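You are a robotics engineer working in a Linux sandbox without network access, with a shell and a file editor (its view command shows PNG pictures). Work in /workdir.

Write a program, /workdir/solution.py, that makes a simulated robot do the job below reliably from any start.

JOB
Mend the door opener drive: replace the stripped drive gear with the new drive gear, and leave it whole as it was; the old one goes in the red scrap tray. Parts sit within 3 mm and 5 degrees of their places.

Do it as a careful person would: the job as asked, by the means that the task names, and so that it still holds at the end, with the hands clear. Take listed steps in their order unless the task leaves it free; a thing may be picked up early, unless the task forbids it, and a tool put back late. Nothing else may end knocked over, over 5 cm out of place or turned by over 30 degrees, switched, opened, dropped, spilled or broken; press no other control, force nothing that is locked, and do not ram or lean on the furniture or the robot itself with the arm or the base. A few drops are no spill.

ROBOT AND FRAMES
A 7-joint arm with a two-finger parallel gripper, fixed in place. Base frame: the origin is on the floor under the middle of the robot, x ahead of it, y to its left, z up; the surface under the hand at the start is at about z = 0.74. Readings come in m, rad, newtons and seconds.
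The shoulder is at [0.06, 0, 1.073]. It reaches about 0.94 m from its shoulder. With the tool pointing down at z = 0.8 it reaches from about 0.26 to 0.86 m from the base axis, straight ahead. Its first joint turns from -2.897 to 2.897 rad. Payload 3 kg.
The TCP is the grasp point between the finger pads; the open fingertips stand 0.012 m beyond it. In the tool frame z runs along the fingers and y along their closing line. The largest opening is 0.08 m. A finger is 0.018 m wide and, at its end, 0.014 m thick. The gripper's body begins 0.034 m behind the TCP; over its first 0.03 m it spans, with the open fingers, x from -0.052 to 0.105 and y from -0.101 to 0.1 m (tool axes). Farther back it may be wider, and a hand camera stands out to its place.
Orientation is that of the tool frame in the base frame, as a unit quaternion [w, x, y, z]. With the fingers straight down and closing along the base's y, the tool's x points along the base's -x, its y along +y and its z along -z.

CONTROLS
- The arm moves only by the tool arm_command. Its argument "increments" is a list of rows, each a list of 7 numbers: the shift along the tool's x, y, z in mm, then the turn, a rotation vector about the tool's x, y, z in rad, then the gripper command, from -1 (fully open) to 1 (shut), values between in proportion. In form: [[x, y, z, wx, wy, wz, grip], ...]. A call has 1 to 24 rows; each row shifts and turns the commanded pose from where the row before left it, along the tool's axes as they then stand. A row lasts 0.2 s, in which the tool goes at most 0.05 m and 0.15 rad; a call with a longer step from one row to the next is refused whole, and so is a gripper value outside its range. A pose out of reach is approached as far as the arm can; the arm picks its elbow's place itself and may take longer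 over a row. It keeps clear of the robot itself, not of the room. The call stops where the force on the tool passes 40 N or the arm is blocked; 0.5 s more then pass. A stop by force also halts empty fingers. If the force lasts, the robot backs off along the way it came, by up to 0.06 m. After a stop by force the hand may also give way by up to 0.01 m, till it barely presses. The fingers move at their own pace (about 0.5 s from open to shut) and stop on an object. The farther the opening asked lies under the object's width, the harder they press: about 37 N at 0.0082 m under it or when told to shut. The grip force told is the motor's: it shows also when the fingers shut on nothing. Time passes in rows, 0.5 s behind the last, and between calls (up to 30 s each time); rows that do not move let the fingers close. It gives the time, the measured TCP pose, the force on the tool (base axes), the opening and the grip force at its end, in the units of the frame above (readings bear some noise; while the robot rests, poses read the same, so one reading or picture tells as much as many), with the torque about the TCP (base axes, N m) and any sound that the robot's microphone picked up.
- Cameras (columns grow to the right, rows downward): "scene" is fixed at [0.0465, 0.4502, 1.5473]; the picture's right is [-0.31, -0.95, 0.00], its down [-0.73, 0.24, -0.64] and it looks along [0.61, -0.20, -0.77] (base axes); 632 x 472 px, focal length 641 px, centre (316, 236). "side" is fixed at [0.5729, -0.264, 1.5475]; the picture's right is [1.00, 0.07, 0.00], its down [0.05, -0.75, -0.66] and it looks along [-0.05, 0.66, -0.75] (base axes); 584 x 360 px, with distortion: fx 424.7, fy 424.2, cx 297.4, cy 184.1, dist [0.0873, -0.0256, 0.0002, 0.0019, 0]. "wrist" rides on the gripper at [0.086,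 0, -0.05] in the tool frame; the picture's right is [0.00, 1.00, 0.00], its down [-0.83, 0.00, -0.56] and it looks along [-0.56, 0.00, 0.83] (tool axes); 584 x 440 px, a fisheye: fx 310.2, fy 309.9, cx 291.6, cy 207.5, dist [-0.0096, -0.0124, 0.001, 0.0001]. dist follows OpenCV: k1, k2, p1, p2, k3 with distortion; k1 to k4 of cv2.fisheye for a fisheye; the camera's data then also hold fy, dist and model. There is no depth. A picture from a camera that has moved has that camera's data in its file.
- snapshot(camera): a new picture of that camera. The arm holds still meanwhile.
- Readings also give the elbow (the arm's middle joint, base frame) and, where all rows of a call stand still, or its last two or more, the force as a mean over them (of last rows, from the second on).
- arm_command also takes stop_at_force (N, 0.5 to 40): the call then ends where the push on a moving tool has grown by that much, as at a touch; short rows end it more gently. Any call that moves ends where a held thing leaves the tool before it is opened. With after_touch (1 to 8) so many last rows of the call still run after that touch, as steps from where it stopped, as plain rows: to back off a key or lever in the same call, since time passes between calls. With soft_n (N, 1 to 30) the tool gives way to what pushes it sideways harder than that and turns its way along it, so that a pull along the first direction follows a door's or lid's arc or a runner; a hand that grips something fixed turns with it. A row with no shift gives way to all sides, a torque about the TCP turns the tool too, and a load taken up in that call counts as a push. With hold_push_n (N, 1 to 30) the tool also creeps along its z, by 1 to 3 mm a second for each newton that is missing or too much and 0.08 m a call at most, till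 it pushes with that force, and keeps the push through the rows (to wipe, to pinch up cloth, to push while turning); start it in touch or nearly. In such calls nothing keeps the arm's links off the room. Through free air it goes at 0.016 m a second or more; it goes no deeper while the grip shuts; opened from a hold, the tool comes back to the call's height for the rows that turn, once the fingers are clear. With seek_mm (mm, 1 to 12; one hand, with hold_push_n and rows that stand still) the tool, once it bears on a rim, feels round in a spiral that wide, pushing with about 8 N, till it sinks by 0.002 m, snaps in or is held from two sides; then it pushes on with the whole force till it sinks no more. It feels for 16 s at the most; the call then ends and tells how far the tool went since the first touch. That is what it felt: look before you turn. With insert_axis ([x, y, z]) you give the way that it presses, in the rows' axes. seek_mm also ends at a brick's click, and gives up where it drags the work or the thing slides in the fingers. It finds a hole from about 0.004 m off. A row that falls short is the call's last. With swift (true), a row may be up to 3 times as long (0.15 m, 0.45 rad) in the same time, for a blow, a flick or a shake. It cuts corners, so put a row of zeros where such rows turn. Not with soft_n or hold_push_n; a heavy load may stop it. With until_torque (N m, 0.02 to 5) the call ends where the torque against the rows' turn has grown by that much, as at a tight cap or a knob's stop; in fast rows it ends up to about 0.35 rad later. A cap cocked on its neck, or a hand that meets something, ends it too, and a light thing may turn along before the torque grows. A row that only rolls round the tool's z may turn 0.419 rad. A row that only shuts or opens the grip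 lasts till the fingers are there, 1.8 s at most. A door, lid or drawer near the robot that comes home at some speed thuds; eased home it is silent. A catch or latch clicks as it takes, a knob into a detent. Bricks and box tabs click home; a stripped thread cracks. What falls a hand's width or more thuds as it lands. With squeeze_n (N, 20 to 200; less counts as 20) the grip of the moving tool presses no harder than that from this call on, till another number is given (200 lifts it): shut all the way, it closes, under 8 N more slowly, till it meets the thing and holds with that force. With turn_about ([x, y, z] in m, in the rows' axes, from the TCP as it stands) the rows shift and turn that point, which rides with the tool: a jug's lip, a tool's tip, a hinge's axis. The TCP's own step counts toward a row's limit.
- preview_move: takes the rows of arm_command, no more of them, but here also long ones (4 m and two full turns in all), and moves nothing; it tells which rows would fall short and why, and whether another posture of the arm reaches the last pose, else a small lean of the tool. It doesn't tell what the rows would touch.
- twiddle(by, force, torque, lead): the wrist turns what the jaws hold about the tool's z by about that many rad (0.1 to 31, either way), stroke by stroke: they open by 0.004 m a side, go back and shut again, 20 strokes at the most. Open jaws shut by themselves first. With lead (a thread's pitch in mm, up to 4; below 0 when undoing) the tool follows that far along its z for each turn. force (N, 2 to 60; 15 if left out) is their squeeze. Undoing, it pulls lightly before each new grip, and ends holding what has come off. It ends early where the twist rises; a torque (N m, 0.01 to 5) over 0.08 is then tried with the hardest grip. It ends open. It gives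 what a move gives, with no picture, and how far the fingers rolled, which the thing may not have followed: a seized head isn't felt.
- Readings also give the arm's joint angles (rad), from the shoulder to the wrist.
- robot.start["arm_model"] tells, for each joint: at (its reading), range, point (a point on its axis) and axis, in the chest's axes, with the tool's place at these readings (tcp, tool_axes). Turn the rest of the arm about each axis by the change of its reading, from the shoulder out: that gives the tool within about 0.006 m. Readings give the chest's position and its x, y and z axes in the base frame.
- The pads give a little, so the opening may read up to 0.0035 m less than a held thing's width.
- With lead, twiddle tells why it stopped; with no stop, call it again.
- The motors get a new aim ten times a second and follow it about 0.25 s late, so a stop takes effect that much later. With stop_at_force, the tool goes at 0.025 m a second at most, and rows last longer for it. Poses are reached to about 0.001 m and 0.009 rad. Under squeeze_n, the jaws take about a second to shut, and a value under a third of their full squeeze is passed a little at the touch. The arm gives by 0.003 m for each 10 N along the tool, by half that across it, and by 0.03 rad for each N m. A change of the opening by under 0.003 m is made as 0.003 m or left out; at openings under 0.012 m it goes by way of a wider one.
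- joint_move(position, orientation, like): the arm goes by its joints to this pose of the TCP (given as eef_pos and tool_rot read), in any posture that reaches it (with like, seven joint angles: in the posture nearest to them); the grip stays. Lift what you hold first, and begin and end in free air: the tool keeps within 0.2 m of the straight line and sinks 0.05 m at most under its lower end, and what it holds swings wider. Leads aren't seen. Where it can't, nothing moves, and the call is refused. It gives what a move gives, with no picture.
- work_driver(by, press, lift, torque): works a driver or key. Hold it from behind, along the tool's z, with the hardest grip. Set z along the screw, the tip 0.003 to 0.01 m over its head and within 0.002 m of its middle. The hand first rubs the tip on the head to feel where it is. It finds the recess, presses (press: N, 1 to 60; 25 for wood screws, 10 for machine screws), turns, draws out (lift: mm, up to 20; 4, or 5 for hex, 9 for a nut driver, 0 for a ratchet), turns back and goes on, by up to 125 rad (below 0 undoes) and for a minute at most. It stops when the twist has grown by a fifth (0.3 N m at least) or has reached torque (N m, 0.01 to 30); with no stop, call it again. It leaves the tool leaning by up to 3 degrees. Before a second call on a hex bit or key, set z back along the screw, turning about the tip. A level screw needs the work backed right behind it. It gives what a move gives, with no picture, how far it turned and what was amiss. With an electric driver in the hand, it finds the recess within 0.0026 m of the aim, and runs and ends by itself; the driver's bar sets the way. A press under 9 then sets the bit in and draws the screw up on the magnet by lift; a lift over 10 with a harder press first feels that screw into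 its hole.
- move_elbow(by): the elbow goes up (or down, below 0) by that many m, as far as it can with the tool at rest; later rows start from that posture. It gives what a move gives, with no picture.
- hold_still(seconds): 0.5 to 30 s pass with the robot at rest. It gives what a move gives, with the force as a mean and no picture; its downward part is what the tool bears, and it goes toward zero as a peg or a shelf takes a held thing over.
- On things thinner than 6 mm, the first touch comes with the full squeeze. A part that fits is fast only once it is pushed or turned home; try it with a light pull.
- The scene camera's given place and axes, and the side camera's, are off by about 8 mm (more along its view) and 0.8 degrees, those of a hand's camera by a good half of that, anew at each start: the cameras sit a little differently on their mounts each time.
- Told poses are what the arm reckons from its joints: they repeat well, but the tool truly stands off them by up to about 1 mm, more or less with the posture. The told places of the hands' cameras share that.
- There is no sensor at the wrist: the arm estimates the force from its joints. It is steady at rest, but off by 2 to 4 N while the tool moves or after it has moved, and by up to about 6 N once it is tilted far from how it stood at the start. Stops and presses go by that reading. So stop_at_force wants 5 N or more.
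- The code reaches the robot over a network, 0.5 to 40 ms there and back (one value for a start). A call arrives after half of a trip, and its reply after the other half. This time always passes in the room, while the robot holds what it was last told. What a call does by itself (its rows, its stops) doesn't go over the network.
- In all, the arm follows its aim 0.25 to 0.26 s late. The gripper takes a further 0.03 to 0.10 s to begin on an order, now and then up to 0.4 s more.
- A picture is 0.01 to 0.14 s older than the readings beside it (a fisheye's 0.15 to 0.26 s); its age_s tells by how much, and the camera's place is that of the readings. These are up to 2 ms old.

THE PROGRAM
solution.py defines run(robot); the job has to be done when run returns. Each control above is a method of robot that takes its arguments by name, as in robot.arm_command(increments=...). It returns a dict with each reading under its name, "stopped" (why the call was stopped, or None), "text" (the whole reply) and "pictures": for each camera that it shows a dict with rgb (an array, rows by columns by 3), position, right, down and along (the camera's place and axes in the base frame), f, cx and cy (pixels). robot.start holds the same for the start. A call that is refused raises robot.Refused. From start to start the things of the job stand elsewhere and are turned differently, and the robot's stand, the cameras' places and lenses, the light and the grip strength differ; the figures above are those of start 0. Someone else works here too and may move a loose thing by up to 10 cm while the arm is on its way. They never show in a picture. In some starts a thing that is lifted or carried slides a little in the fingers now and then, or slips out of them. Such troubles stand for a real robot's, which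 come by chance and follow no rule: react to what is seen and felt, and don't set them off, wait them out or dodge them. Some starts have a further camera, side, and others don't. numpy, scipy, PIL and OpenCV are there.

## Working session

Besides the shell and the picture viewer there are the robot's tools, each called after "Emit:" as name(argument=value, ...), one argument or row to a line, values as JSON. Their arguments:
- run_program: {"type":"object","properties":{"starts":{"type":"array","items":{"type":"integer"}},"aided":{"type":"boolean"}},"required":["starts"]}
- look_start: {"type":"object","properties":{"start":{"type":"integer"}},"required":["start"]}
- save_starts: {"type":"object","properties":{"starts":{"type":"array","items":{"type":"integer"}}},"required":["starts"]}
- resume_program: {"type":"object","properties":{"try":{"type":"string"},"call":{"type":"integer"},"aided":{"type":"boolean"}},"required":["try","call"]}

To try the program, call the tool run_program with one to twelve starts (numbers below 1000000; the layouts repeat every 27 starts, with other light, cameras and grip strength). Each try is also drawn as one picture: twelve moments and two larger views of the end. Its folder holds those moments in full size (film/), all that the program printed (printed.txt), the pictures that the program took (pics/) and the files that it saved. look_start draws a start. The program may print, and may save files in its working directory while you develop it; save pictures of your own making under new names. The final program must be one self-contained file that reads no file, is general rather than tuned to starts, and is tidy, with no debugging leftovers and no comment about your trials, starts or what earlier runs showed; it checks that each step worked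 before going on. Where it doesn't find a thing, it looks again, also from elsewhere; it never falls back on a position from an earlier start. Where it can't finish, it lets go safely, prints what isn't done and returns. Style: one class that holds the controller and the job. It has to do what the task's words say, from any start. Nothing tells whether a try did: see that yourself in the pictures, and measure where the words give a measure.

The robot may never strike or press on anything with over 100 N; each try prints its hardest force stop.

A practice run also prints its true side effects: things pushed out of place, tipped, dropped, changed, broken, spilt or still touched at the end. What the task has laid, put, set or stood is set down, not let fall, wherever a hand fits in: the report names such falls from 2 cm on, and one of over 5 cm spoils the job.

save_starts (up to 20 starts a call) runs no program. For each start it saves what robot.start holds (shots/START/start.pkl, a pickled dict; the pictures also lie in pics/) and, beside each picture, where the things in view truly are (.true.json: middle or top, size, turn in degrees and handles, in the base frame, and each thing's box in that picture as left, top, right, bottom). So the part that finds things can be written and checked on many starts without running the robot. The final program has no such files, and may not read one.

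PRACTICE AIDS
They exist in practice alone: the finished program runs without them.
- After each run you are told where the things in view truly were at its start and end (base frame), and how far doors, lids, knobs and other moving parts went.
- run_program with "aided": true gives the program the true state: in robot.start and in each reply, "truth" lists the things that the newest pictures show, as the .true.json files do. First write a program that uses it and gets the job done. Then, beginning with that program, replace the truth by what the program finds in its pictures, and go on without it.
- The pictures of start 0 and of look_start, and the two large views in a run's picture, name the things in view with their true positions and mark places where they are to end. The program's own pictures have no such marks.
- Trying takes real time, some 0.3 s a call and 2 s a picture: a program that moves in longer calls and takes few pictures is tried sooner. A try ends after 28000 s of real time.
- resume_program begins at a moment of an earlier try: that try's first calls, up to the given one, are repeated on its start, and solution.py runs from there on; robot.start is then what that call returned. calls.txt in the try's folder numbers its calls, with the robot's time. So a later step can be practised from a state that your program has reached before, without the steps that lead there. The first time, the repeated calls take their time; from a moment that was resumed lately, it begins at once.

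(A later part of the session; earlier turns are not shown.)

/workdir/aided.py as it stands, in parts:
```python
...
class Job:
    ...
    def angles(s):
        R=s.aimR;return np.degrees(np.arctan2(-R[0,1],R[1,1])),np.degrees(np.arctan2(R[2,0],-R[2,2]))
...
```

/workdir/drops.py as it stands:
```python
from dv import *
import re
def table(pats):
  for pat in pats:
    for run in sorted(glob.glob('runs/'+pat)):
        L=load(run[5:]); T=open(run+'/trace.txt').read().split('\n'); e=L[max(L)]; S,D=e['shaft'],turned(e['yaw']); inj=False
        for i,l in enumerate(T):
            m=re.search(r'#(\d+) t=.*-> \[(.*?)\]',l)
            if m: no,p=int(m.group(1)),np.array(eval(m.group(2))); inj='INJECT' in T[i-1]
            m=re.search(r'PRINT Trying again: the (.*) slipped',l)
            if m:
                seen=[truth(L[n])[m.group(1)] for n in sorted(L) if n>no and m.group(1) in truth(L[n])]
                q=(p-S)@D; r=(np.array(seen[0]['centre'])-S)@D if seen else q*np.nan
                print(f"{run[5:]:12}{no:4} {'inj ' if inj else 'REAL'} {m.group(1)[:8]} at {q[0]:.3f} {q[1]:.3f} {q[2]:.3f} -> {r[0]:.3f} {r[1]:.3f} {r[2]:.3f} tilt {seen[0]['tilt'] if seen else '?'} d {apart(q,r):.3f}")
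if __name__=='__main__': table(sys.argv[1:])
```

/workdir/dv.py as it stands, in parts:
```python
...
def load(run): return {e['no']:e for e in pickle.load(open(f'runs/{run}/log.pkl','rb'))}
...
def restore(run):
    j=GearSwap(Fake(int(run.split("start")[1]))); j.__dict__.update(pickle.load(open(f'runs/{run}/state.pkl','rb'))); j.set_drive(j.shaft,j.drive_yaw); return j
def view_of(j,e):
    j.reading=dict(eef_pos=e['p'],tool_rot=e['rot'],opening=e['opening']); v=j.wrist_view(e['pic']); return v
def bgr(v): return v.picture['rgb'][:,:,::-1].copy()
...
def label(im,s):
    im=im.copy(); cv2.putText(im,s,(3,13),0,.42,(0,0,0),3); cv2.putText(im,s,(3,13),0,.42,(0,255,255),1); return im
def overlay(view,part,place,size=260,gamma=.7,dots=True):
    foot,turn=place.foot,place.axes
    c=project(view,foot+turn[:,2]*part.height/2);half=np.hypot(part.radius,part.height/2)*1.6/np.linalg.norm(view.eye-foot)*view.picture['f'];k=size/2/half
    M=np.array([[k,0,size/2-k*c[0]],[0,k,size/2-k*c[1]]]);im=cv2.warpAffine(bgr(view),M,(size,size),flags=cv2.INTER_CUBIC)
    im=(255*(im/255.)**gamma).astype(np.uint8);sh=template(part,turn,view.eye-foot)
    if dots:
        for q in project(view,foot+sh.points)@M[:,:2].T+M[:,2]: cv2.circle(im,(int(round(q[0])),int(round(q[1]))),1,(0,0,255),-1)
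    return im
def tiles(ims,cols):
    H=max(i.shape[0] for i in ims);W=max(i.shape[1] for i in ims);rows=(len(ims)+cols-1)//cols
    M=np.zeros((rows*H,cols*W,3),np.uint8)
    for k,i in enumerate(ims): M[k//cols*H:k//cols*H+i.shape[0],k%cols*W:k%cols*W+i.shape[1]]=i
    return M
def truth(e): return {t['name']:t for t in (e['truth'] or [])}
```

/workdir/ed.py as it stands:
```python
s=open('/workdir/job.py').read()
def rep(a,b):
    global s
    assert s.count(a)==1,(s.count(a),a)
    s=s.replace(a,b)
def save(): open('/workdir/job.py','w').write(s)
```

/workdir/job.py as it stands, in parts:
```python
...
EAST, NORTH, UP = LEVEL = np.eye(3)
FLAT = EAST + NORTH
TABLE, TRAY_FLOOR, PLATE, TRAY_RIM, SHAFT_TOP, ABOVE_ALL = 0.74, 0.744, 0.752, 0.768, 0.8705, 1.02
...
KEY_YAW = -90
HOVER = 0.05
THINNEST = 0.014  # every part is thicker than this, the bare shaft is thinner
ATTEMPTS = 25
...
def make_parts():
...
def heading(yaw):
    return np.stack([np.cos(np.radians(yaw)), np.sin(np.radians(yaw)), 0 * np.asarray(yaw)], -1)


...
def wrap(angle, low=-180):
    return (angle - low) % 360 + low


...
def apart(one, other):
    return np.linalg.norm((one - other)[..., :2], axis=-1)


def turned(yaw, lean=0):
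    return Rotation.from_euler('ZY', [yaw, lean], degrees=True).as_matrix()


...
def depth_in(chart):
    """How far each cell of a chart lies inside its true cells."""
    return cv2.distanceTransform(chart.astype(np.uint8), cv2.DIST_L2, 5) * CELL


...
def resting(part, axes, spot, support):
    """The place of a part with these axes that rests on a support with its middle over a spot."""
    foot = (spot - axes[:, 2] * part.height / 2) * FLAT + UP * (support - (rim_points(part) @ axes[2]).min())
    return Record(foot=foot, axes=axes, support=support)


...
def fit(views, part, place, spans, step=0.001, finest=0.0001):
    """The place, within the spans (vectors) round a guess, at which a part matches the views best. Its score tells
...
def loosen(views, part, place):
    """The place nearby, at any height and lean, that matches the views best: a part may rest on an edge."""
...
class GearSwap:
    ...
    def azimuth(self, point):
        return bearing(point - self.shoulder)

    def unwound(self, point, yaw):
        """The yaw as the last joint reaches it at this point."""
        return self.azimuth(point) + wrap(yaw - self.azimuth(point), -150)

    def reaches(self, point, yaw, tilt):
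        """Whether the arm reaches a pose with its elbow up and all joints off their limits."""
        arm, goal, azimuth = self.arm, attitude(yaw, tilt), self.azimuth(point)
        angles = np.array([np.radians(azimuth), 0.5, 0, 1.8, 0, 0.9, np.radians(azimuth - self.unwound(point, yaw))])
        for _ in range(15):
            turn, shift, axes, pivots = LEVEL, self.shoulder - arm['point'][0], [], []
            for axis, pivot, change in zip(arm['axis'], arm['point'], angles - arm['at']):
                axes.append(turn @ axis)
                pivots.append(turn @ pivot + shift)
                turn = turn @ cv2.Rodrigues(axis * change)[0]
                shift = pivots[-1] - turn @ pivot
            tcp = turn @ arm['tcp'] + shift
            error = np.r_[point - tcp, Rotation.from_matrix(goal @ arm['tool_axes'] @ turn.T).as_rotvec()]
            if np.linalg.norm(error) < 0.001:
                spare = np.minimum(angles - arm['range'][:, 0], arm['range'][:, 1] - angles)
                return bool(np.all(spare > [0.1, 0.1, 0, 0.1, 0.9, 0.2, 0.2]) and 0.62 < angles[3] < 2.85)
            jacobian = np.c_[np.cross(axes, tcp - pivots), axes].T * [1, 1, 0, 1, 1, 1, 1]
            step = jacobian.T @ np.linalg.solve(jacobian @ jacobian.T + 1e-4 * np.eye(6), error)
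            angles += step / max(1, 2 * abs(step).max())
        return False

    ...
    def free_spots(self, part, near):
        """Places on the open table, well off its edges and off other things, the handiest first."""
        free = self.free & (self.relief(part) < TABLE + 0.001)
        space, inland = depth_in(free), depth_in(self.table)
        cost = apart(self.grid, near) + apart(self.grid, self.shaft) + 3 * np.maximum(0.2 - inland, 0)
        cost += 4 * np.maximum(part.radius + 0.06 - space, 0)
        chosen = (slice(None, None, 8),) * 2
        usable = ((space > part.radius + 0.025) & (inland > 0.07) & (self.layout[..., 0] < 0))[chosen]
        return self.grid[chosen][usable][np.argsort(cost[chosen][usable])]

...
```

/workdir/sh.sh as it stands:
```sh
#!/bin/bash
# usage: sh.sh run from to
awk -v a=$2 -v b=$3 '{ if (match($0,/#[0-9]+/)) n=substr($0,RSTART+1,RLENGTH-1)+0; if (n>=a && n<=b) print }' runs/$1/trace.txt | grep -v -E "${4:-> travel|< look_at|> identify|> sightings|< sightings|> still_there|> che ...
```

```bash
cd /workdir; python tr.py '035*' | cut -c1-520; python drops.py '035*'; grep -n "PRINT\|< choose\|> grasp\|> set_down\|< inspect\|> inspect\|< sightings" runs/035_start203/trace.txt | cut -c1-200 | head -70
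```

```text
035_start61  0.66) 
  check_scrap:stripped@159 [163: DONE] cpu 29
035_start201  0.73) 
  check_scrap:stripped@163 [167: DONE] cpu 30
035_start202  0.67) 
  mount:new@92 [94: new is not where it was.] find insp+@101(0.473 0.627 L0 740 0.66) [126: fingers did not close on the new.] find insp+@133(0.473 0.627 L0 740 0.67) [158: fingers did not close on the new.] find insp+@165(0.473 0.627 L0 740 0.66) 
  check_scrap:stripped@242 [246: DONE] cpu 52
035_start203  0.70) 
  remove:limit@44 [52: limit slipped] find insp+@59(0.530 0.525 L118 740 0.45) 
  set_aside:limit@92 stand_up [99: limit slipped] find insp-x26 [246: Stopped: the limit is lost. Not done: lay out the limit] cpu 142
035_start204  0.69) 
  mount:new@90 restage 
  check_scrap:stripped@186 [190: DONE] cpu 32
035_start205  0.69) 
  mount:new@84 restage 
  check_scrap:stripped@175 [179: DONE] cpu 32
035_start206  0.72) 
  check_scrap:stripped@167 [171: DONE] cpu 29
035_start207  0.62) 
  scrap:stripped@70 [80: old slipped] find insp+@87(0.480 -0.157 L0 740 0.42) [99: old is not where it was.] find insp+@106(0.474 -0.089 L0 740 0.42) 
  check_scrap:stripped@209 [213: DONE] cpu 45
035_start208  0.73) 
  mount:new@84 [87: new is not where it was.] find insp+@94(0.279 0.620 L0 740 0.72) 
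  check_scrap:stripped@174 [178: DONE] cpu 36
035_start209  0.57) 
  check_scrap:stripped@165 [169: DONE] cpu 30
035_start210  0.67) 
  mount:new@86 restage 
  check_scrap:stripped@174 [178: DONE] cpu 30
035_start211  0.66) 
  mount:new@87 restage 
  check_scrap:stripped@174 [178: DONE] cpu 31
035_start203  52 REAL limit ge at -0.115 0.067 0.811 -> -0.105 0.066 0.754 tilt 116 d 0.010
035_start203  99 REAL limit ge at -0.260 0.079 0.825 -> -0.275 0.241 0.750 tilt 180 d 0.163
035_start207  80 REAL stripped at 0.157 -0.108 0.854 -> 0.137 -0.100 0.756 tilt 0 d 0.021
88:      < sightings = (P([0.4262 0.4636 0.74  ] lean 0 brg 0 sup 0.740 sc 0.83), P([0.5724 0.4569 0.7835] lean 90 brg 38 sup 0.752 sc 0.22), P([0.572  0.6268 0.7715] lean 90 brg 180 sup 0.740 sc 0.26
100:      < sightings = (P([0.6366 0.5761 0.7715] lean 90 brg 135 sup 0.740 sc 0.24), P([0.7114 0.3352 0.7835] lean 90 brg -52 sup 0.752 sc 0.33)) [1.2s]
112:      < sightings = (P([0.425  0.4661 0.74  ] lean 0 brg 0 sup 0.740 sc 0.83), P([0.5741 0.492  0.7855] lean 136 brg -115 sup 0.752 sc 0.22), P([0.7651 0.5202 0.7735] lean 136 brg -72 sup 0.740 sc
124:      < sightings = (P([0.4852 0.9808 0.7735] lean 136 brg 13 sup 0.740 sc 0.23), P([0.7303 0.8065 0.7715] lean 90 brg 142 sup 0.740 sc 0.23)) [1.2s]
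136:      < sightings = (P([0.7289 0.3201 0.7835] lean 90 brg 110 sup 0.752 sc 0.31), P([0.7528 0.5148 0.7735] lean 136 brg 38 sup 0.740 sc 0.20), P([0.8814 0.4431 0.7735] lean 136 brg -52 sup 0.740 s
137:      > inspect(new drive gear, P([0.4262 0.4636 0.74  ] lean 0 brg 0 sup 0.740 sc 0.83))
154:      < inspect = True [4.2s]
167:      > grasp(retainer cap, 405, 0)
178:        > set_down(([0.4764 0.5563 0.7544], 405, 0.01834), 0.74)
203:      > grasp(limit gear, 405, 0)
218:  PRINT Trying again: the limit gear slipped out of the fingers.
238:      < sightings = (P([0.6143 0.2946 0.7685] lean 90 brg 45 sup 0.752 sc 0.42), P([0.5341 0.5238 0.7583] lean 118 brg -52 sup 0.740 sc 0.53), P([0.7504 0.3465 0.7583] lean 118 brg 173 sup 0.740 s
239:      > inspect(limit gear, P([0.5341 0.5238 0.7583] lean 118 brg -52 sup 0.740 sc 0.53))
256:      < inspect = True [3.6s]
287:      > grasp(shaft collar, 405, 0)
298:        > set_down(([0.4082 0.6013 0.7563], 405, -0.01866), 0.74)
323:      > grasp(stripped drive gear, 495, 40)
337:    > set_down(([0.8014 0.2359 0.7761], -72.07, 40.53), 0.744)
369:        < choose_grip = (-51, 0, 0.049)
377:        > grasp(limit gear, -51, 0)
390:  PRINT Trying again: the limit gear slipped out of the fingers.
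410:      < sightings = (P([0.5895 0.3237 0.7703] lean 118 brg 142 sup 0.752 sc 0.33), P([1.0062 0.4714 0.7565] lean 90 brg 90 sup 0.740 sc 0.30), P([0.5535 0.4078 0.7703] lean 118 brg -173 sup 0.752 
411:      > inspect(limit gear, P([0.5895 0.3237 0.7703] lean 118 brg 142 sup 0.752 sc 0.33))
428:      < inspect = False [3.6s]
429:      > inspect(limit gear, P([0.6953 0.3822 0.7703] lean 118 brg -142 sup 0.752 sc 0.33))
447:      < inspect = False [3.5s]
465:      < sightings = (P([0.7133 0.3771 0.7583] lean 118 brg -142 sup 0.740 sc 0.35), P([0.6233 0.2978 0.7685] lean 90 brg -142 sup 0.752 sc 0.38), P([0.55   0.4092 0.7703] lean 118 brg -160 sup 0.7
466:      > inspect(limit gear, P([0.6233 0.2978 0.7685] lean 90 brg -142 sup 0.752 sc 0.38))
483:      < inspect = False [3.5s]
484:      > inspect(limit gear, P([0.7133 0.3771 0.7583] lean 118 brg -142 sup 0.740 sc 0.35))
501:      < inspect = False [4.3s]
519:      < sightings = (P([0.6336 0.3781 0.7685] lean 90 brg -128 sup 0.752 sc 0.39), P([0.5545 0.4103 0.7703] lean 118 brg 180 sup 0.752 sc 0.27), P([0.674  0.3984 0.7685] lean 90 brg -115 sup 0.752
520:      > inspect(limit gear, P([0.6336 0.3781 0.7685] lean 90 brg -128 sup 0.752 sc 0.39))
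537:      < inspect = False [3.5s]
538:      > inspect(limit gear, P([0.5397 0.7606 0.74  ] lean 0 brg 0 sup 0.740 sc 0.36))
555:      < inspect = False [3.7s]
566:      < sightings = (P([0.4407 0.9451 0.76  ] lean 180 brg 0 sup 0.740 sc 0.20), P([0.5404 0.7626 0.74  ] lean 0 brg 0 sup 0.740 sc 0.37))
567:      > inspect(limit gear, P([0.5404 0.7626 0.74  ] lean 0 brg 0 sup 0.740 sc 0.37))
584:      < inspect = False [3.7s]
585:      > inspect(limit gear, P([0.4407 0.9451 0.76  ] lean 180 brg 0 sup 0.740 sc 0.20))
602:      < inspect = False [3.8s]
619:      < sightings = (P([0.6198 0.2994 0.7685] lean 90 brg -135 sup 0.752 sc 0.30), P([0.6509 0.2689 0.7685] lean 90 brg -135 sup 0.752 sc 0.47), P([0.5645 0.4191 0.7685] lean 90 brg -38 sup 0.752 
620:      > inspect(limit gear, P([0.6509 0.2689 0.7685] lean 90 brg -135 sup 0.752 sc 0.47))
637:      < inspect = False [3.5s]
638:      > inspect(limit gear, P([0.6198 0.2994 0.7685] lean 90 brg -135 sup 0.752 sc 0.30))
655:      < inspect = False [3.6s]
672:      < sightings = (P([0.6416 0.2802 0.7703] lean 118 brg -142 sup 0.752 sc 0.22), P([0.6447 0.3777 0.7685] lean 90 brg -173 sup 0.752 sc 0.30), P([0.6116 0.3088 0.7685] lean 90 brg -135 sup 0.75
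673:      > inspect(limit gear, P([0.6447 0.3777 0.7685] lean 90 brg -173 sup 0.752 sc 0.30))
690:      < inspect = False [3.5s]
691:      > inspect(limit gear, P([0.6116 0.3088 0.7685] lean 90 brg -135 sup 0.752 sc 0.22))
708:      < inspect = False [3.6s]
725:      < sightings = (P([0.6482 0.3806 0.7703] lean 118 brg -32 sup 0.752 sc 0.30), P([0.7839 0.7475 0.7583] lean 118 brg -27 sup 0.740 sc 0.28), P([0.7126 0.4269 0.7583] lean 118 brg -59 sup 0.740
726:      > inspect(limit gear, P([0.6482 0.3806 0.7703] lean 118 brg -32 sup 0.752 sc 0.30))
743:      < inspect = False [3.6s]
744:      > inspect(limit gear, P([0.7126 0.4269 0.7583] lean 118 brg -59 sup 0.740 sc 0.30))
763:      < inspect = False [3.4s]
775:      < sightings = ()
793:      < sightings = (P([0.5389 0.7622 0.76  ] lean 180 brg 0 sup 0.740 sc 0.51), P([0.5507 0.471  0.7685] lean 90 brg -45 sup 0.752 sc 0.26), P([0.7548 0.7923 0.7583] lean 118 brg -110 sup 0.740 s
794:      > inspect(limit gear, P([0.5389 0.7622 0.76  ] lean 180 brg 0 sup 0.740 sc 0.51))
812:      < inspect = False [3.5s]
813:      > inspect(limit gear, P([0.5614 0.4134 0.7703] lean 118 brg 135 sup 0.752 sc 0.29))
830:      < inspect = False [3.4s]
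847:      < sightings = (P([0.5372 0.7605 0.76  ] lean 180 brg 0 sup 0.740 sc 0.39), P([0.5141 0.4607 0.7583] lean 118 brg 135 sup 0.740 sc 0.34), P([0.4813 0.9524 0.7583] lean 118 brg -52 sup 0.740 s
848:      > inspect(limit gear, P([0.5372 0.7605 0.76  ] lean 180 brg 0 sup 0.740 sc 0.39))
866:      < inspect = False [3.2s]
867:      > inspect(limit gear, P([0.5141 0.4607 0.7583] lean 118 brg 135 sup 0.740 sc 0.34))
884:      < inspect = False [3.9s]
895:      < sightings = (P([0.5409 0.7603 0.76  ] lean 180 brg 0 sup 0.740 sc 0.46), P([0.5783 0.7912 0.7565] lean 90 brg -97 sup 0.740 sc 0.35))
896:      > inspect(limit gear, P([0.5409 0.7603 0.76  ] lean 180 brg 0 sup 0.740 sc 0.46))
913:      < inspect = False [3.5s]
```

View /workdir/runs/035_start203/film.png

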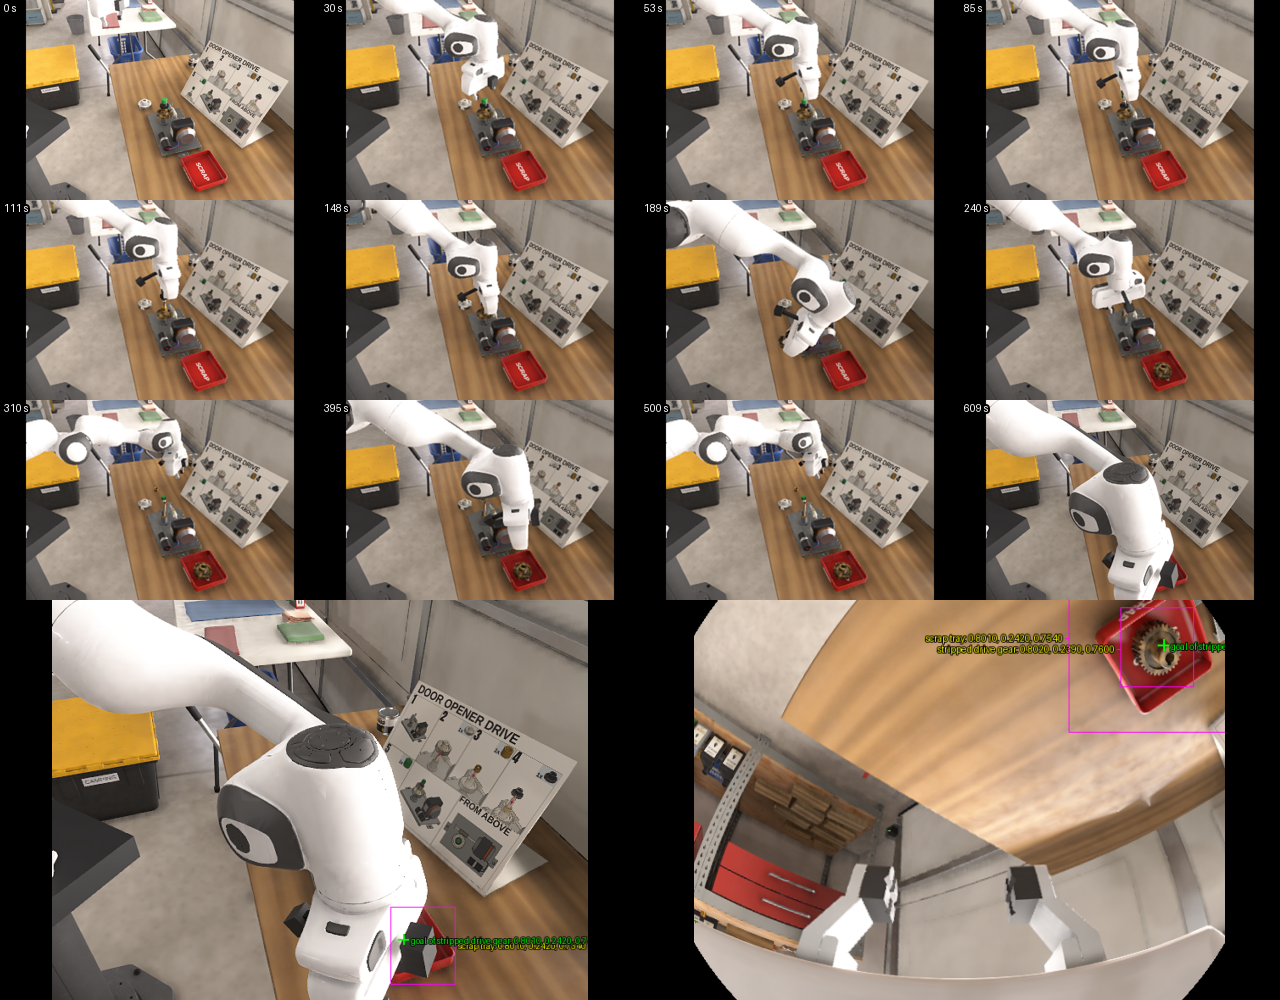

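```bash
cd /workdir; W=200 ./sh.sh 035_start202 100 128 'identify|loosen|travel|look_at' | head -90; echo ------; W=200 ./sh.sh 035_start203 92 101 'identify|loosen' | head -40; sed -n 794,812p runs/035_start203/trace.txt | cut -c1-190
```

```text
#100 t=215 21r  -> [0.4791, 0.6242, 0.8529] F[-1.3, 0.6, -1.5] o0.0443  
#101 snap
< inspect = True [4.2s]
< find = True [5.6s]
#102 t=224 22r  -> [0.4888, 0.527, 0.8492] F[-1.1, 0.3, -1.4] o0.0443  
#103 snap
> still_there(retainer cap, view103)
fit P([0.4671 0.5014 0.74  ] lean 0 brg -0 sup 0.740 sc 0.83)
< still_there = True
#104 t=227 10r  -> [0.415, 0.6567, 0.8632] F[-0.6, 0.3, -1.4] o0.0443  
#105 snap
> still_there(limit gear, view105)
fit P([0.4107 0.6482 0.74  ] lean 0 brg -0 sup 0.740 sc 0.56)
< still_there = True
#106 t=230 8r  -> [0.4834, 0.6794, 0.8615] F[0.4, 0.0, -2.4] o0.0443  
#107 snap
> still_there(shaft collar, view107)
fit P([0.4783 0.6709 0.74  ] lean 0 brg -0 sup 0.740 sc 0.66)
< still_there = True
> mount(new drive gear)
> set_aside(new drive gear)
< set_aside = True
> set_aside(new drive gear)
< set_aside = True
> put_on(new drive gear)
#108 t=232 7r  -> [0.4864, 0.6458, 0.8426] F[-0.8, -0.6, -2.3] o0.0443  
#109 snap
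> still_there(new drive gear, view109)
fit P([0.4735 0.6274 0.74  ] lean 0 brg 0 sup 0.740 sc 0.73)
< still_there = True
> keyway_yaw(view109, new drive gear)
< keyway_yaw = 359
> choose_grip(new drive gear, ((0, 629, 40)))
< choose_grip = (629, 40, 0.044)
> approach(new drive gear, 629, 40, 0.044)
#110 t=238 24r  -> [0.4737, 0.6238, 0.8222] F[-1.3, -0.2, -1.7] o0.0443  
#111 t=239 3r  -> [0.4735, 0.6241, 0.8223] F[-1.5, -0.2, -2.3] o0.0443  
#112 snap
> still_there(new drive gear, view112)
fit P([0.4731 0.6268 0.74  ] lean 0 brg 0 sup 0.740 sc 0.83)
< still_there = True
> keyway_yaw(view112, new drive gear)
< keyway_yaw = 356
> grasp(new drive gear, 626, 40)
#113 t=242 24r {10} -> [0.4733, 0.6223, 0.8169] F[-1.3, 0.2, -1.5] o0.0443  
#114 t=243 24r {10} -> [0.4722, 0.622, 0.8171] F[-0.3, 0.6, -2.4] o0.0443  
#115 t=244 4r {10} -> [0.4718, 0.6215, 0.8169] F[-0.3, -0.3, -2.2] o0.0443  
#116 t=244 24r  -> [0.4708, 0.6212, 0.8173] F[-1.1, 0.4, -1.8] o0.0443  
#117 t=245 18r  -> [0.4701, 0.6208, 0.8166] F[-0.4, 0.6, -2.0] o0.0443  
#118 t=246 24r  -> [0.4697, 0.6194, 0.8166] F[-1.3, 0.3, -1.4] o0.0443  
#119 t=247 17r  -> [0.4695, 0.6192, 0.8166] F[-1.1, 0.4, -2.0] o0.0443  
#120 t=248 24r  -> [0.4688, 0.6182, 0.8167] F[-1.0, -0.2, -1.3] o0.0443  
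#121 t=248 17r  -> [0.4677, 0.618, 0.8165] F[-0.5, -0.7, -1.0] o0.0443  
#122 t=249 24r {8} -> [0.4681, 0.617, 0.8166] F[0.1, -0.5, -1.6] o0.0443  
#123 t=250 17r {8} -> [0.4669, 0.617, 0.817] F[0.4, -0.9, -1.6] o0.0443  
#124 t=251 1r  -> [0.4655, 0.6153, 0.817] F[0.4, -0.3, -2.3] o0.0  
> let_go(0.04)
#125 t=252 1r  -> [0.466, 0.6148, 0.8166] F[-0.2, -0.5, -1.8] o0.04  
#126 t=254 7r  -> [0.4668, 0.6161, 0.8667] F[-0.2, 0.0, -2.5] o0.04  
! grasp: RuntimeError('the fingers did not close on the new drive gear')
! put_on: RuntimeError('the fingers did not close on the new drive gear')
! mount: RuntimeError('the fingers did not close on the new drive gear')
PRINT Trying again: the fingers did not close on the new drive gear.
> take_stock(True)
> find(new drive gear)
#127 t=255 1r  -> [0.4668, 0.6161, 0.8667] F[0.0, 0.1, -2.6] o0.044  
#128 t=260 19r  -> [0.441, 0.5791, 0.9983] F[-0.3, 0.7, -1.4] o0.044  
------
#92 snap
< look_at = view92
> tray_in(view92, arr)
< tray_in = tray([0.7984 0.2391 0.768 ] 140 0.62)
< scrap = True [1.1s]
> persist(set_aside, retainer cap)
> take_stock(False)
> set_aside(retainer cap)
< set_aside = True
> persist(set_aside, limit gear)
> take_stock(False)
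> set_aside(limit gear)
> stand_up(limit gear)
> pick_up(limit gear, <lambda>)
> choose_grip(limit gear, ((7.867, -51, 0), (7.967, -51, 20), (7.967, -51, -20), (3.4, -51, 40), (8.017, -51, -30), (2.783, -51, 50)))
< choose_grip = (-51, 0, 0.049)
> approach(limit gear, -51, 0, 0.049)
> travel(([0.532  0.5222 0.8094], -51, 0))
#93 t=213 19r  -> [0.5321, 0.5218, 0.8095] F[0.6, 1.4, 0.4] o0.0494  
#94 snap
> still_there(limit gear, view94)
fit P([0.5321 0.5238 0.7583] lean 118 brg -51 sup 0.740 sc 0.50)
< still_there = True
> grasp(limit gear, -51, 0)
#95 t=215 4r {10} -> [0.534, 0.5213, 0.7845] F[-0.9, -0.2, 0.5] o0.0494  
#96 t=217 7r {8} -> [0.5347, 0.5206, 0.7588] F[-0.1, 1.4, 0.3] o0.0494  
#97 t=218 1r  -> [0.5346, 0.5204, 0.7589] F[-0.3, 0.3, 1.7] o0.0328  
#98 t=220 5r  -> [0.5345, 0.5204, 0.7712] F[-0.8, 0.7, 0.8] o0.0328  
< pick_up = (-51, 0)
> put_down(<lambda>)
> travel(([0.3896 0.69   0.7989], 159.8, 0), ())
#99 t=226 24r  -> [0.4371, 0.6354, 0.8247] F[1.1, 1.2, -0.9] o0.0 STOP 24: the held thing left the tool; the commanded pose is now the measured one 
! travel: RuntimeError('the limit gear slipped out of the fingers')
! put_down: RuntimeError('the limit gear slipped out of the fingers')
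! stand_up: RuntimeError('the limit gear slipped out of the fingers')
! set_aside: RuntimeError('the limit gear slipped out of the fingers')
PRINT Trying again: the limit gear slipped out of the fingers.
> take_stock(True)
> find(limit gear)
#100 t=227 1r  -> [0.4371, 0.6353, 0.8248] F[1.0, 1.1, -0.9] o0.0444  
      > inspect(limit gear, P([0.5389 0.7622 0.76  ] lean 180 brg 0 sup 0.740 sc 0.51))
        > look_at([0.5389 0.7622 0.75  ], 0.143, -55, ((0, 32), (0, 45), (-15, 52)))
          > travel(([0.4925 0.703  0.812 ], 30.35, -15))
            #182 t=445 arm 24r  -> [0.4922, 0.7046, 0.8125] F[-2.1, 0.4, 0.8] o0.0444  
            #183 t=446 arm 1r  -> [0.4922, 0.7046, 0.8126] F[-2.1, 0.3, 0.7] o0.0444  
          #184 snap
        < look_at = view184
        > look_at([0.5389 0.7622 0.75  ], 0.143, 0, ((0, 32), (0, 45), (-15, 52)))
          > travel(([0.4981 0.6973 0.8709], 57.85, -15))
            #185 t=449 arm 9r  -> [0.4978, 0.6973, 0.8705] F[-0.7, 1.9, 0.8] o0.0444  
          #186 snap
        < look_at = view186
        > identify((view184, view186), limit gear, [0.5389 0.7622 0.75  ], (0.74), 20)
        < identify = P([0.5392 0.7596 0.76  ] lean 180 brg 0 sup 0.740 sc 0.28)
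        > loosen((view184, view186), limit gear, P([0.5392 0.7596 0.76  ] lean 180 brg 0 sup 0.740 sc 0.28))
        < loosen = P([0.5393 0.7599 0.7596] lean 178 brg 30 sup 0.740 sc 0.29)
        > loosen((view184, view186), limit gear, P([0.5392 0.7596 0.7441] lean 0 brg 0 sup 0.744 sc -9.00))
        < loosen = P([0.5435 0.763  0.7362] lean 6 brg 90 sup 0.740 sc 0.25) [1.1s]
      < inspect = False [3.5s]
```

```bash
cd /workdir; cat > o42.py <<'E'
from dv import *
j=restore('035_start202'); print(np.degrees(j.arm['range']), np.degrees(j.arm['at']))
for r in (.45,.6,.75,.8,.85,.9):
  p=j.shoulder*FLAT+heading(55)*r+UP*.765
  for tilt in (0,20,40,50,-20,-30):
    print(r,f'{tilt:4}',''.join('#' if j.reaches(p,55+o,tilt) else '.' for o in range(-180,240,5)))
print('         '+''.join(f'{o:<6}' for o in range(-180,240,30)))
E
python o42.py; grep -n "\-150" job.py
```

```text
[[-164.      164.    ]
 [ -99.0002   99.0002]
 [-164.      164.    ]
 [   6.      173.9998]
 [-164.      164.    ]
 [ -33.0001  179.    ]
 [-209.0001  118.9999]] [ 73.9797 -30.2602   0.8302 141.9698   0.4801  68.3401  74.5498]
0.45    0 ####...........#############################################################........
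0.45   20 #####.#######################################################################.######
0.45   40 ..........#####################################################...................##
0.45   50 ..........#####################################################...................##
0.45  -20 ######..........................##############################################......
0.45  -30 ######.......................................#################################......
0.6    0 ####...........#############################################################........
0.6   20 #.....#################################################################.#.....######
0.6   40 .......###########################################################.............#####
0.6   50 .........#######################################################.................###
0.6  -20 ######..................###########.#.########################################......
0.6  -30 ######..........................##############################################......
0.75    0 ####...........#############################################################........
0.75   20 ##........################.....................###########################........##
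0.75   40 ##....###############...............................##################..##....######
0.75   50 ......##############.................................##############...........######
0.75  -20 ...................###########################################......................
0.75  -30 ......................#####################################.........................
0.8    0 ....................................................................................
0.8   20 ###........######.......................................###################........#
0.8   40 #.....###########.......................................###############.#.....######
0.8   50 ###...##########.........................................#############.####...######
0.8  -20 ....................#################################...............................
0.8  -30 ....................#################################...............................
0.85    0 ....................................................................................
0.85   20 ###................................................................########.........
0.85   40 #.....#####...................................................###########.....#####.
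0.85   50 #.....######.................................................##########.#.....######
0.85  -20 ...............................###########..........................................
0.85  -30 ...........................###################......................................
0.9    0 ....................................................................................
0.9   20 ....................................................................................
0.9   40 ....................................................................................
0.9   50 ....................................................................................
0.9  -20 ....................................................................................
0.9  -30 ....................................................................................
         -180  -150  -120  -90   -60   -30   0     30    60    90    120   150   180   210   
478:        return self.azimuth(point) + wrap(yaw - self.azimuth(point), -150)
1108:            off = wrap(yaw + 105 - self.keyed_yaw(), -150)
```

```bash
cd /workdir; cat > e.py <<'E'
from ed import *
rep("wrap(yaw - self.azimuth(point), -150)","wrap(yaw - self.azimuth(point), -135)")
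rep('''np.radians(azimuth - self.unwound(point, yaw))])
''','''np.radians(azimuth - self.unwound(point, yaw))])
        if not -2.15 < -angles[6] < 3.7:
            return False
''')
rep("if not -2.15 < -angles[6] < 3.7:","if not arm['range'][6, 0] < angles[6] < arm['range'][6, 1]:")
rep('''        """Places on the open table, well off its edges and off other things, the handiest first."""
''','''        """Places on the open table, well within its edges and the arm's reach and off other things, the best first."""
''')
rep("        space, inland = depth_in(free), depth_in(self.table)\n","        space, inland = depth_in(free), np.minimum(depth_in(self.table), REACH - apart(self.grid, self.shoulder))\n")
rep("HOVER = 0.05\n","HOVER, REACH = 0.05, 0.88\n")
save()
E
python e.py; awk 'length>120' job.py; cat > o43.py <<'E'
from dv import *
ims=[]
j=restore('035_start203'); j.held=None; L=load('035_start203'); part=j.limit
for n in (184,186):
    v=view_of(j,L[n]); p=fit([v],part,resting(part,turned(0,180),np.array([.5392,.7596,0]),TABLE),LEVEL[:2]*.005)
    ims+= [label(overlay(v,part,p,300,dots=False),f'{n} {p.score:.2f} {p.tint:.2f}'),overlay(v,part,p,300), cv2.resize(bgr(v),(398,300))]
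cv2.imwrite('v/a.png',tiles(ims,3))
E
python o43.py; grep -h "< identify" -B1 runs/0[12]*/trace.txt runs/03*/trace.txt | grep -A1 "identify((view[0-9]*, view[0-9]*), limit" | grep "lean 180" | cut -c1-120 | sed 's/^ *//' | sort -t' ' -k14 | tail -30
```

```text
< identify = P([0.5389 0.7605 0.76  ] lean 180 brg 0 sup 0.740 sc 0.27)
< identify = P([0.5391 0.7603 0.76  ] lean 180 brg 0 sup 0.740 sc 0.28)
< identify = P([0.5392 0.7596 0.76  ] lean 180 brg 0 sup 0.740 sc 0.28)
< identify = P([0.5395 0.7601 0.76  ] lean 180 brg 0 sup 0.740 sc 0.28)
< identify = P([0.5392 0.7601 0.76  ] lean 180 brg 0 sup 0.740 sc 0.29)
< identify = P([0.5397 0.7603 0.76  ] lean 180 brg 0 sup 0.740 sc 0.30)
< identify = P([0.4826 0.646  0.76  ] lean 180 brg 0 sup 0.740 sc 0.48)
```

View /workdir/v/a.png

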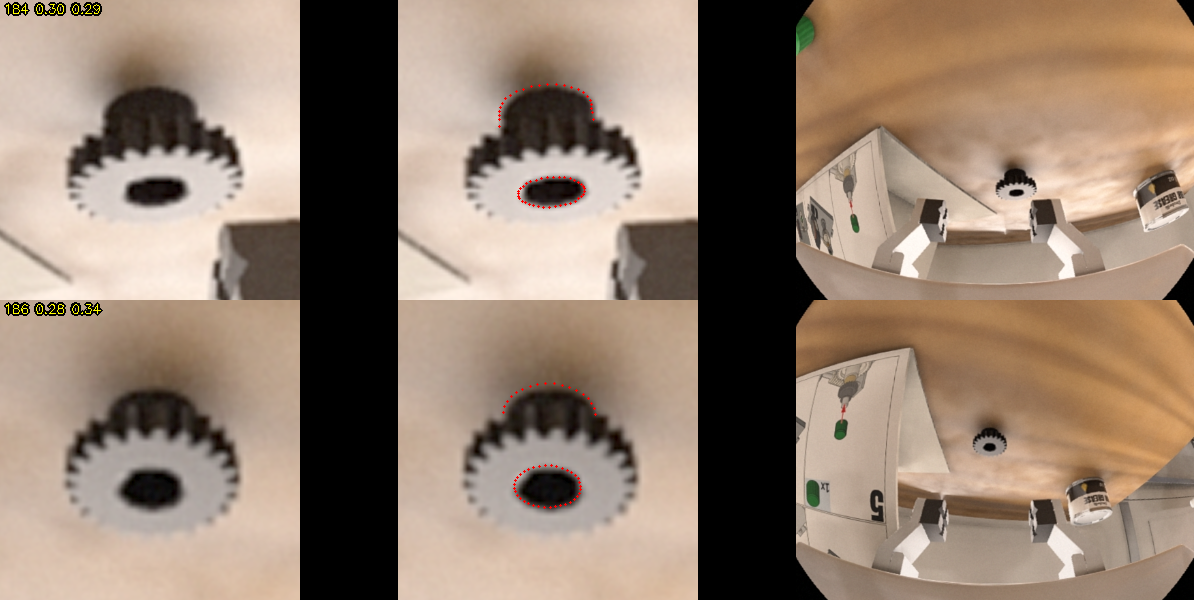

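```bash
cd /workdir; cat > o44.py <<'E'
from dv import *
import re,os,collections
R=collections.defaultdict(list)
for run in sorted(os.listdir('runs')):
    if not ('025'<=run[:3]) or not os.path.exists(f'runs/{run}/log.pkl'): continue
    T=open(f'runs/{run}/trace.txt').read(); 
    ms=list(re.finditer(r'> identify\(\(view(\d+), view(\d+)\), (.*?), \[.*\n.*P\(\[(.*?)\] lean (\d+) brg (\S+) sup \S+ sc (\S+)\)(?:.*\n.*loosen.*\n.*sc (\S+)\))(?:.*\n.*loosen.*\n.*sc (\S+)\))?',T))
    if not ms: continue
    L=load(run); j=None
    for m in ms:
        t=truth(L[int(m[1])]).get(m[3]) or truth(L[int(m[2])]).get(m[3]); foot=np.array(m[4].split(),float)
        part=[p for p in make_parts() if p.name==m[3]][0]; mid=foot+turned(float(m[6]),float(m[5]))[:,2]*part.height/2
        ok=bool(t) and apart(mid,np.array(t['centre']))<.008
        sc=max(float(x) for x in (m[7],m[8],m[9]) if x)
        q=(mid-L[int(m[1])]['shaft'])@turned(L[int(m[1])]['yaw'])
        R[m[3],ok].append((round(sc,2),int(m[5]),run[:3]+'_'+run[9:],round(q[0],2),round(q[1],2)))
for (n,ok),v in sorted(R.items()):
    v=sorted(v,reverse=not ok); print(n,ok,len(v),' '.join(f'{a}/L{b}/{c}'+('' if ok else f'({d},{e})') for a,b,c,d,e in v[:12]))
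E
python o44.py
```

```text
limit gear False 20 0.32/L90/035_203(0.1,-0.05) 0.29/L0/035_203(-0.48,0.31) 0.27/L118/035_203(-0.27,0.27) 0.27/L90/035_203(0.15,-0.04) 0.27/L90/035_203(0.11,-0.04) 0.26/L118/035_203(0.14,-0.04) 0.22/L118/035_203(0.1,-0.04) 0.22/L90/035_203(0.1,-0.04) 0.19/L118/035_203(0.08,-0.03) 0.19/L118/035_203(-0.01,-0.01) 0.18/L90/035_203(-0.08,0.01) 0.15/L90/035_203(0.68,0.13)
limit gear True 12 0.28/L180/035_203 0.29/L180/035_203 0.29/L180/035_203 0.29/L180/035_203 0.29/L180/035_203 0.31/L180/035_203 0.48/L0/028_44 0.5/L118/035_203 0.52/L118/027_77 0.56/L90/027_77 0.69/L0/027_77 0.7/L0/027_77
new drive gear False 91 0.28/L136/032_57(-0.05,-0.04) 0.28/L136/028_55(0.09,0.18) 0.27/L136/032_57(0.18,0.02) 0.27/L136/032_57(-0.05,-0.04) 0.26/L136/032_57(-0.04,-0.04) 0.26/L90/032_57(-0.06,-0.04) 0.26/L90/028_55(-0.04,-0.05) 0.25/L136/032_57(0.05,-0.03) 0.25/L136/032_57(-0.04,-0.04) 0.25/L136/032_57(-0.05,-0.04) 0.25/L136/028_57(0.05,-0.03) 0.25/L136/028_57(0.04,-0.03)
new drive gear True 82 0.14/L136/032_57 0.27/L136/028_57 0.27/L136/028_57 0.28/L136/028_57 0.28/L136/028_57 0.28/L136/028_57 0.28/L136/028_57 0.28/L136/028_57 0.49/L136/030_57 0.51/L0/027_75 0.53/L0/027_48 0.57/L0/025_74
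retainer cap True 30 0.5/L90/028_58 0.55/L90/033_57 0.78/L90/031_58 0.81/L90/033_57 0.83/L90/032_57 0.84/L90/033_57 0.84/L90/033_57 0.85/L90/033_57 0.85/L90/033_57 0.85/L90/033_57 0.85/L90/033_57 0.85/L90/033_57
shaft collar False 26 0.73/L0/025_47(-0.15,-0.06) 0.72/L0/025_47(-0.21,0.08) 0.45/L0/025_47(-0.21,0.08) 0.44/L0/025_47(-0.18,0.0) 0.44/L0/025_47(-0.21,0.08) 0.44/L0/025_47(-0.21,0.08) 0.43/L0/025_47(-0.21,0.08) 0.43/L0/025_47(-0.21,0.08) 0.42/L0/025_47(-0.08,-0.11) 0.42/L0/025_47(-0.21,0.08) 0.42/L0/025_47(-0.21,0.08) 0.42/L0/025_47(-0.21,0.08)
shaft collar True 43 0.73/L90/028_44 0.75/L90/028_44 0.75/L90/028_44 0.75/L90/028_44 0.76/L90/028_44 0.76/L90/028_44 0.76/L90/028_44 0.76/L90/028_44 0.77/L90/028_44 0.77/L90/028_44 0.77/L90/028_44 0.78/L90/028_44
stripped drive gear False 21 0.26/L136/028_56(0.27,-0.13) 0.19/L90/028_56(-0.17,0.05) 0.17/L180/028_57(-0.27,0.01) 0.17/L90/028_56(-0.17,0.05) 0.16/L180/029_56(-0.14,-0.05) 0.16/L180/028_56(-0.45,0.27) 0.16/L136/028_56(-0.15,-0.04) 0.16/L90/028_56(-0.17,0.05) 0.16/L90/028_56(-0.17,0.05) 0.14/L136/028_56(-0.13,-0.04) 0.14/L90/028_57(0.25,-0.16) 0.13/L136/028_56(-0.14,-0.04)
stripped drive gear True 20 0.31/L136/028_56 0.31/L136/028_56 0.33/L136/028_56 0.33/L136/028_56 0.34/L136/028_56 0.36/L136/028_56 0.38/L136/028_56 0.4/L90/028_57 0.42/L0/035_207 0.43/L0/035_207 0.46/L0/026_47 0.46/L0/028_57
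```

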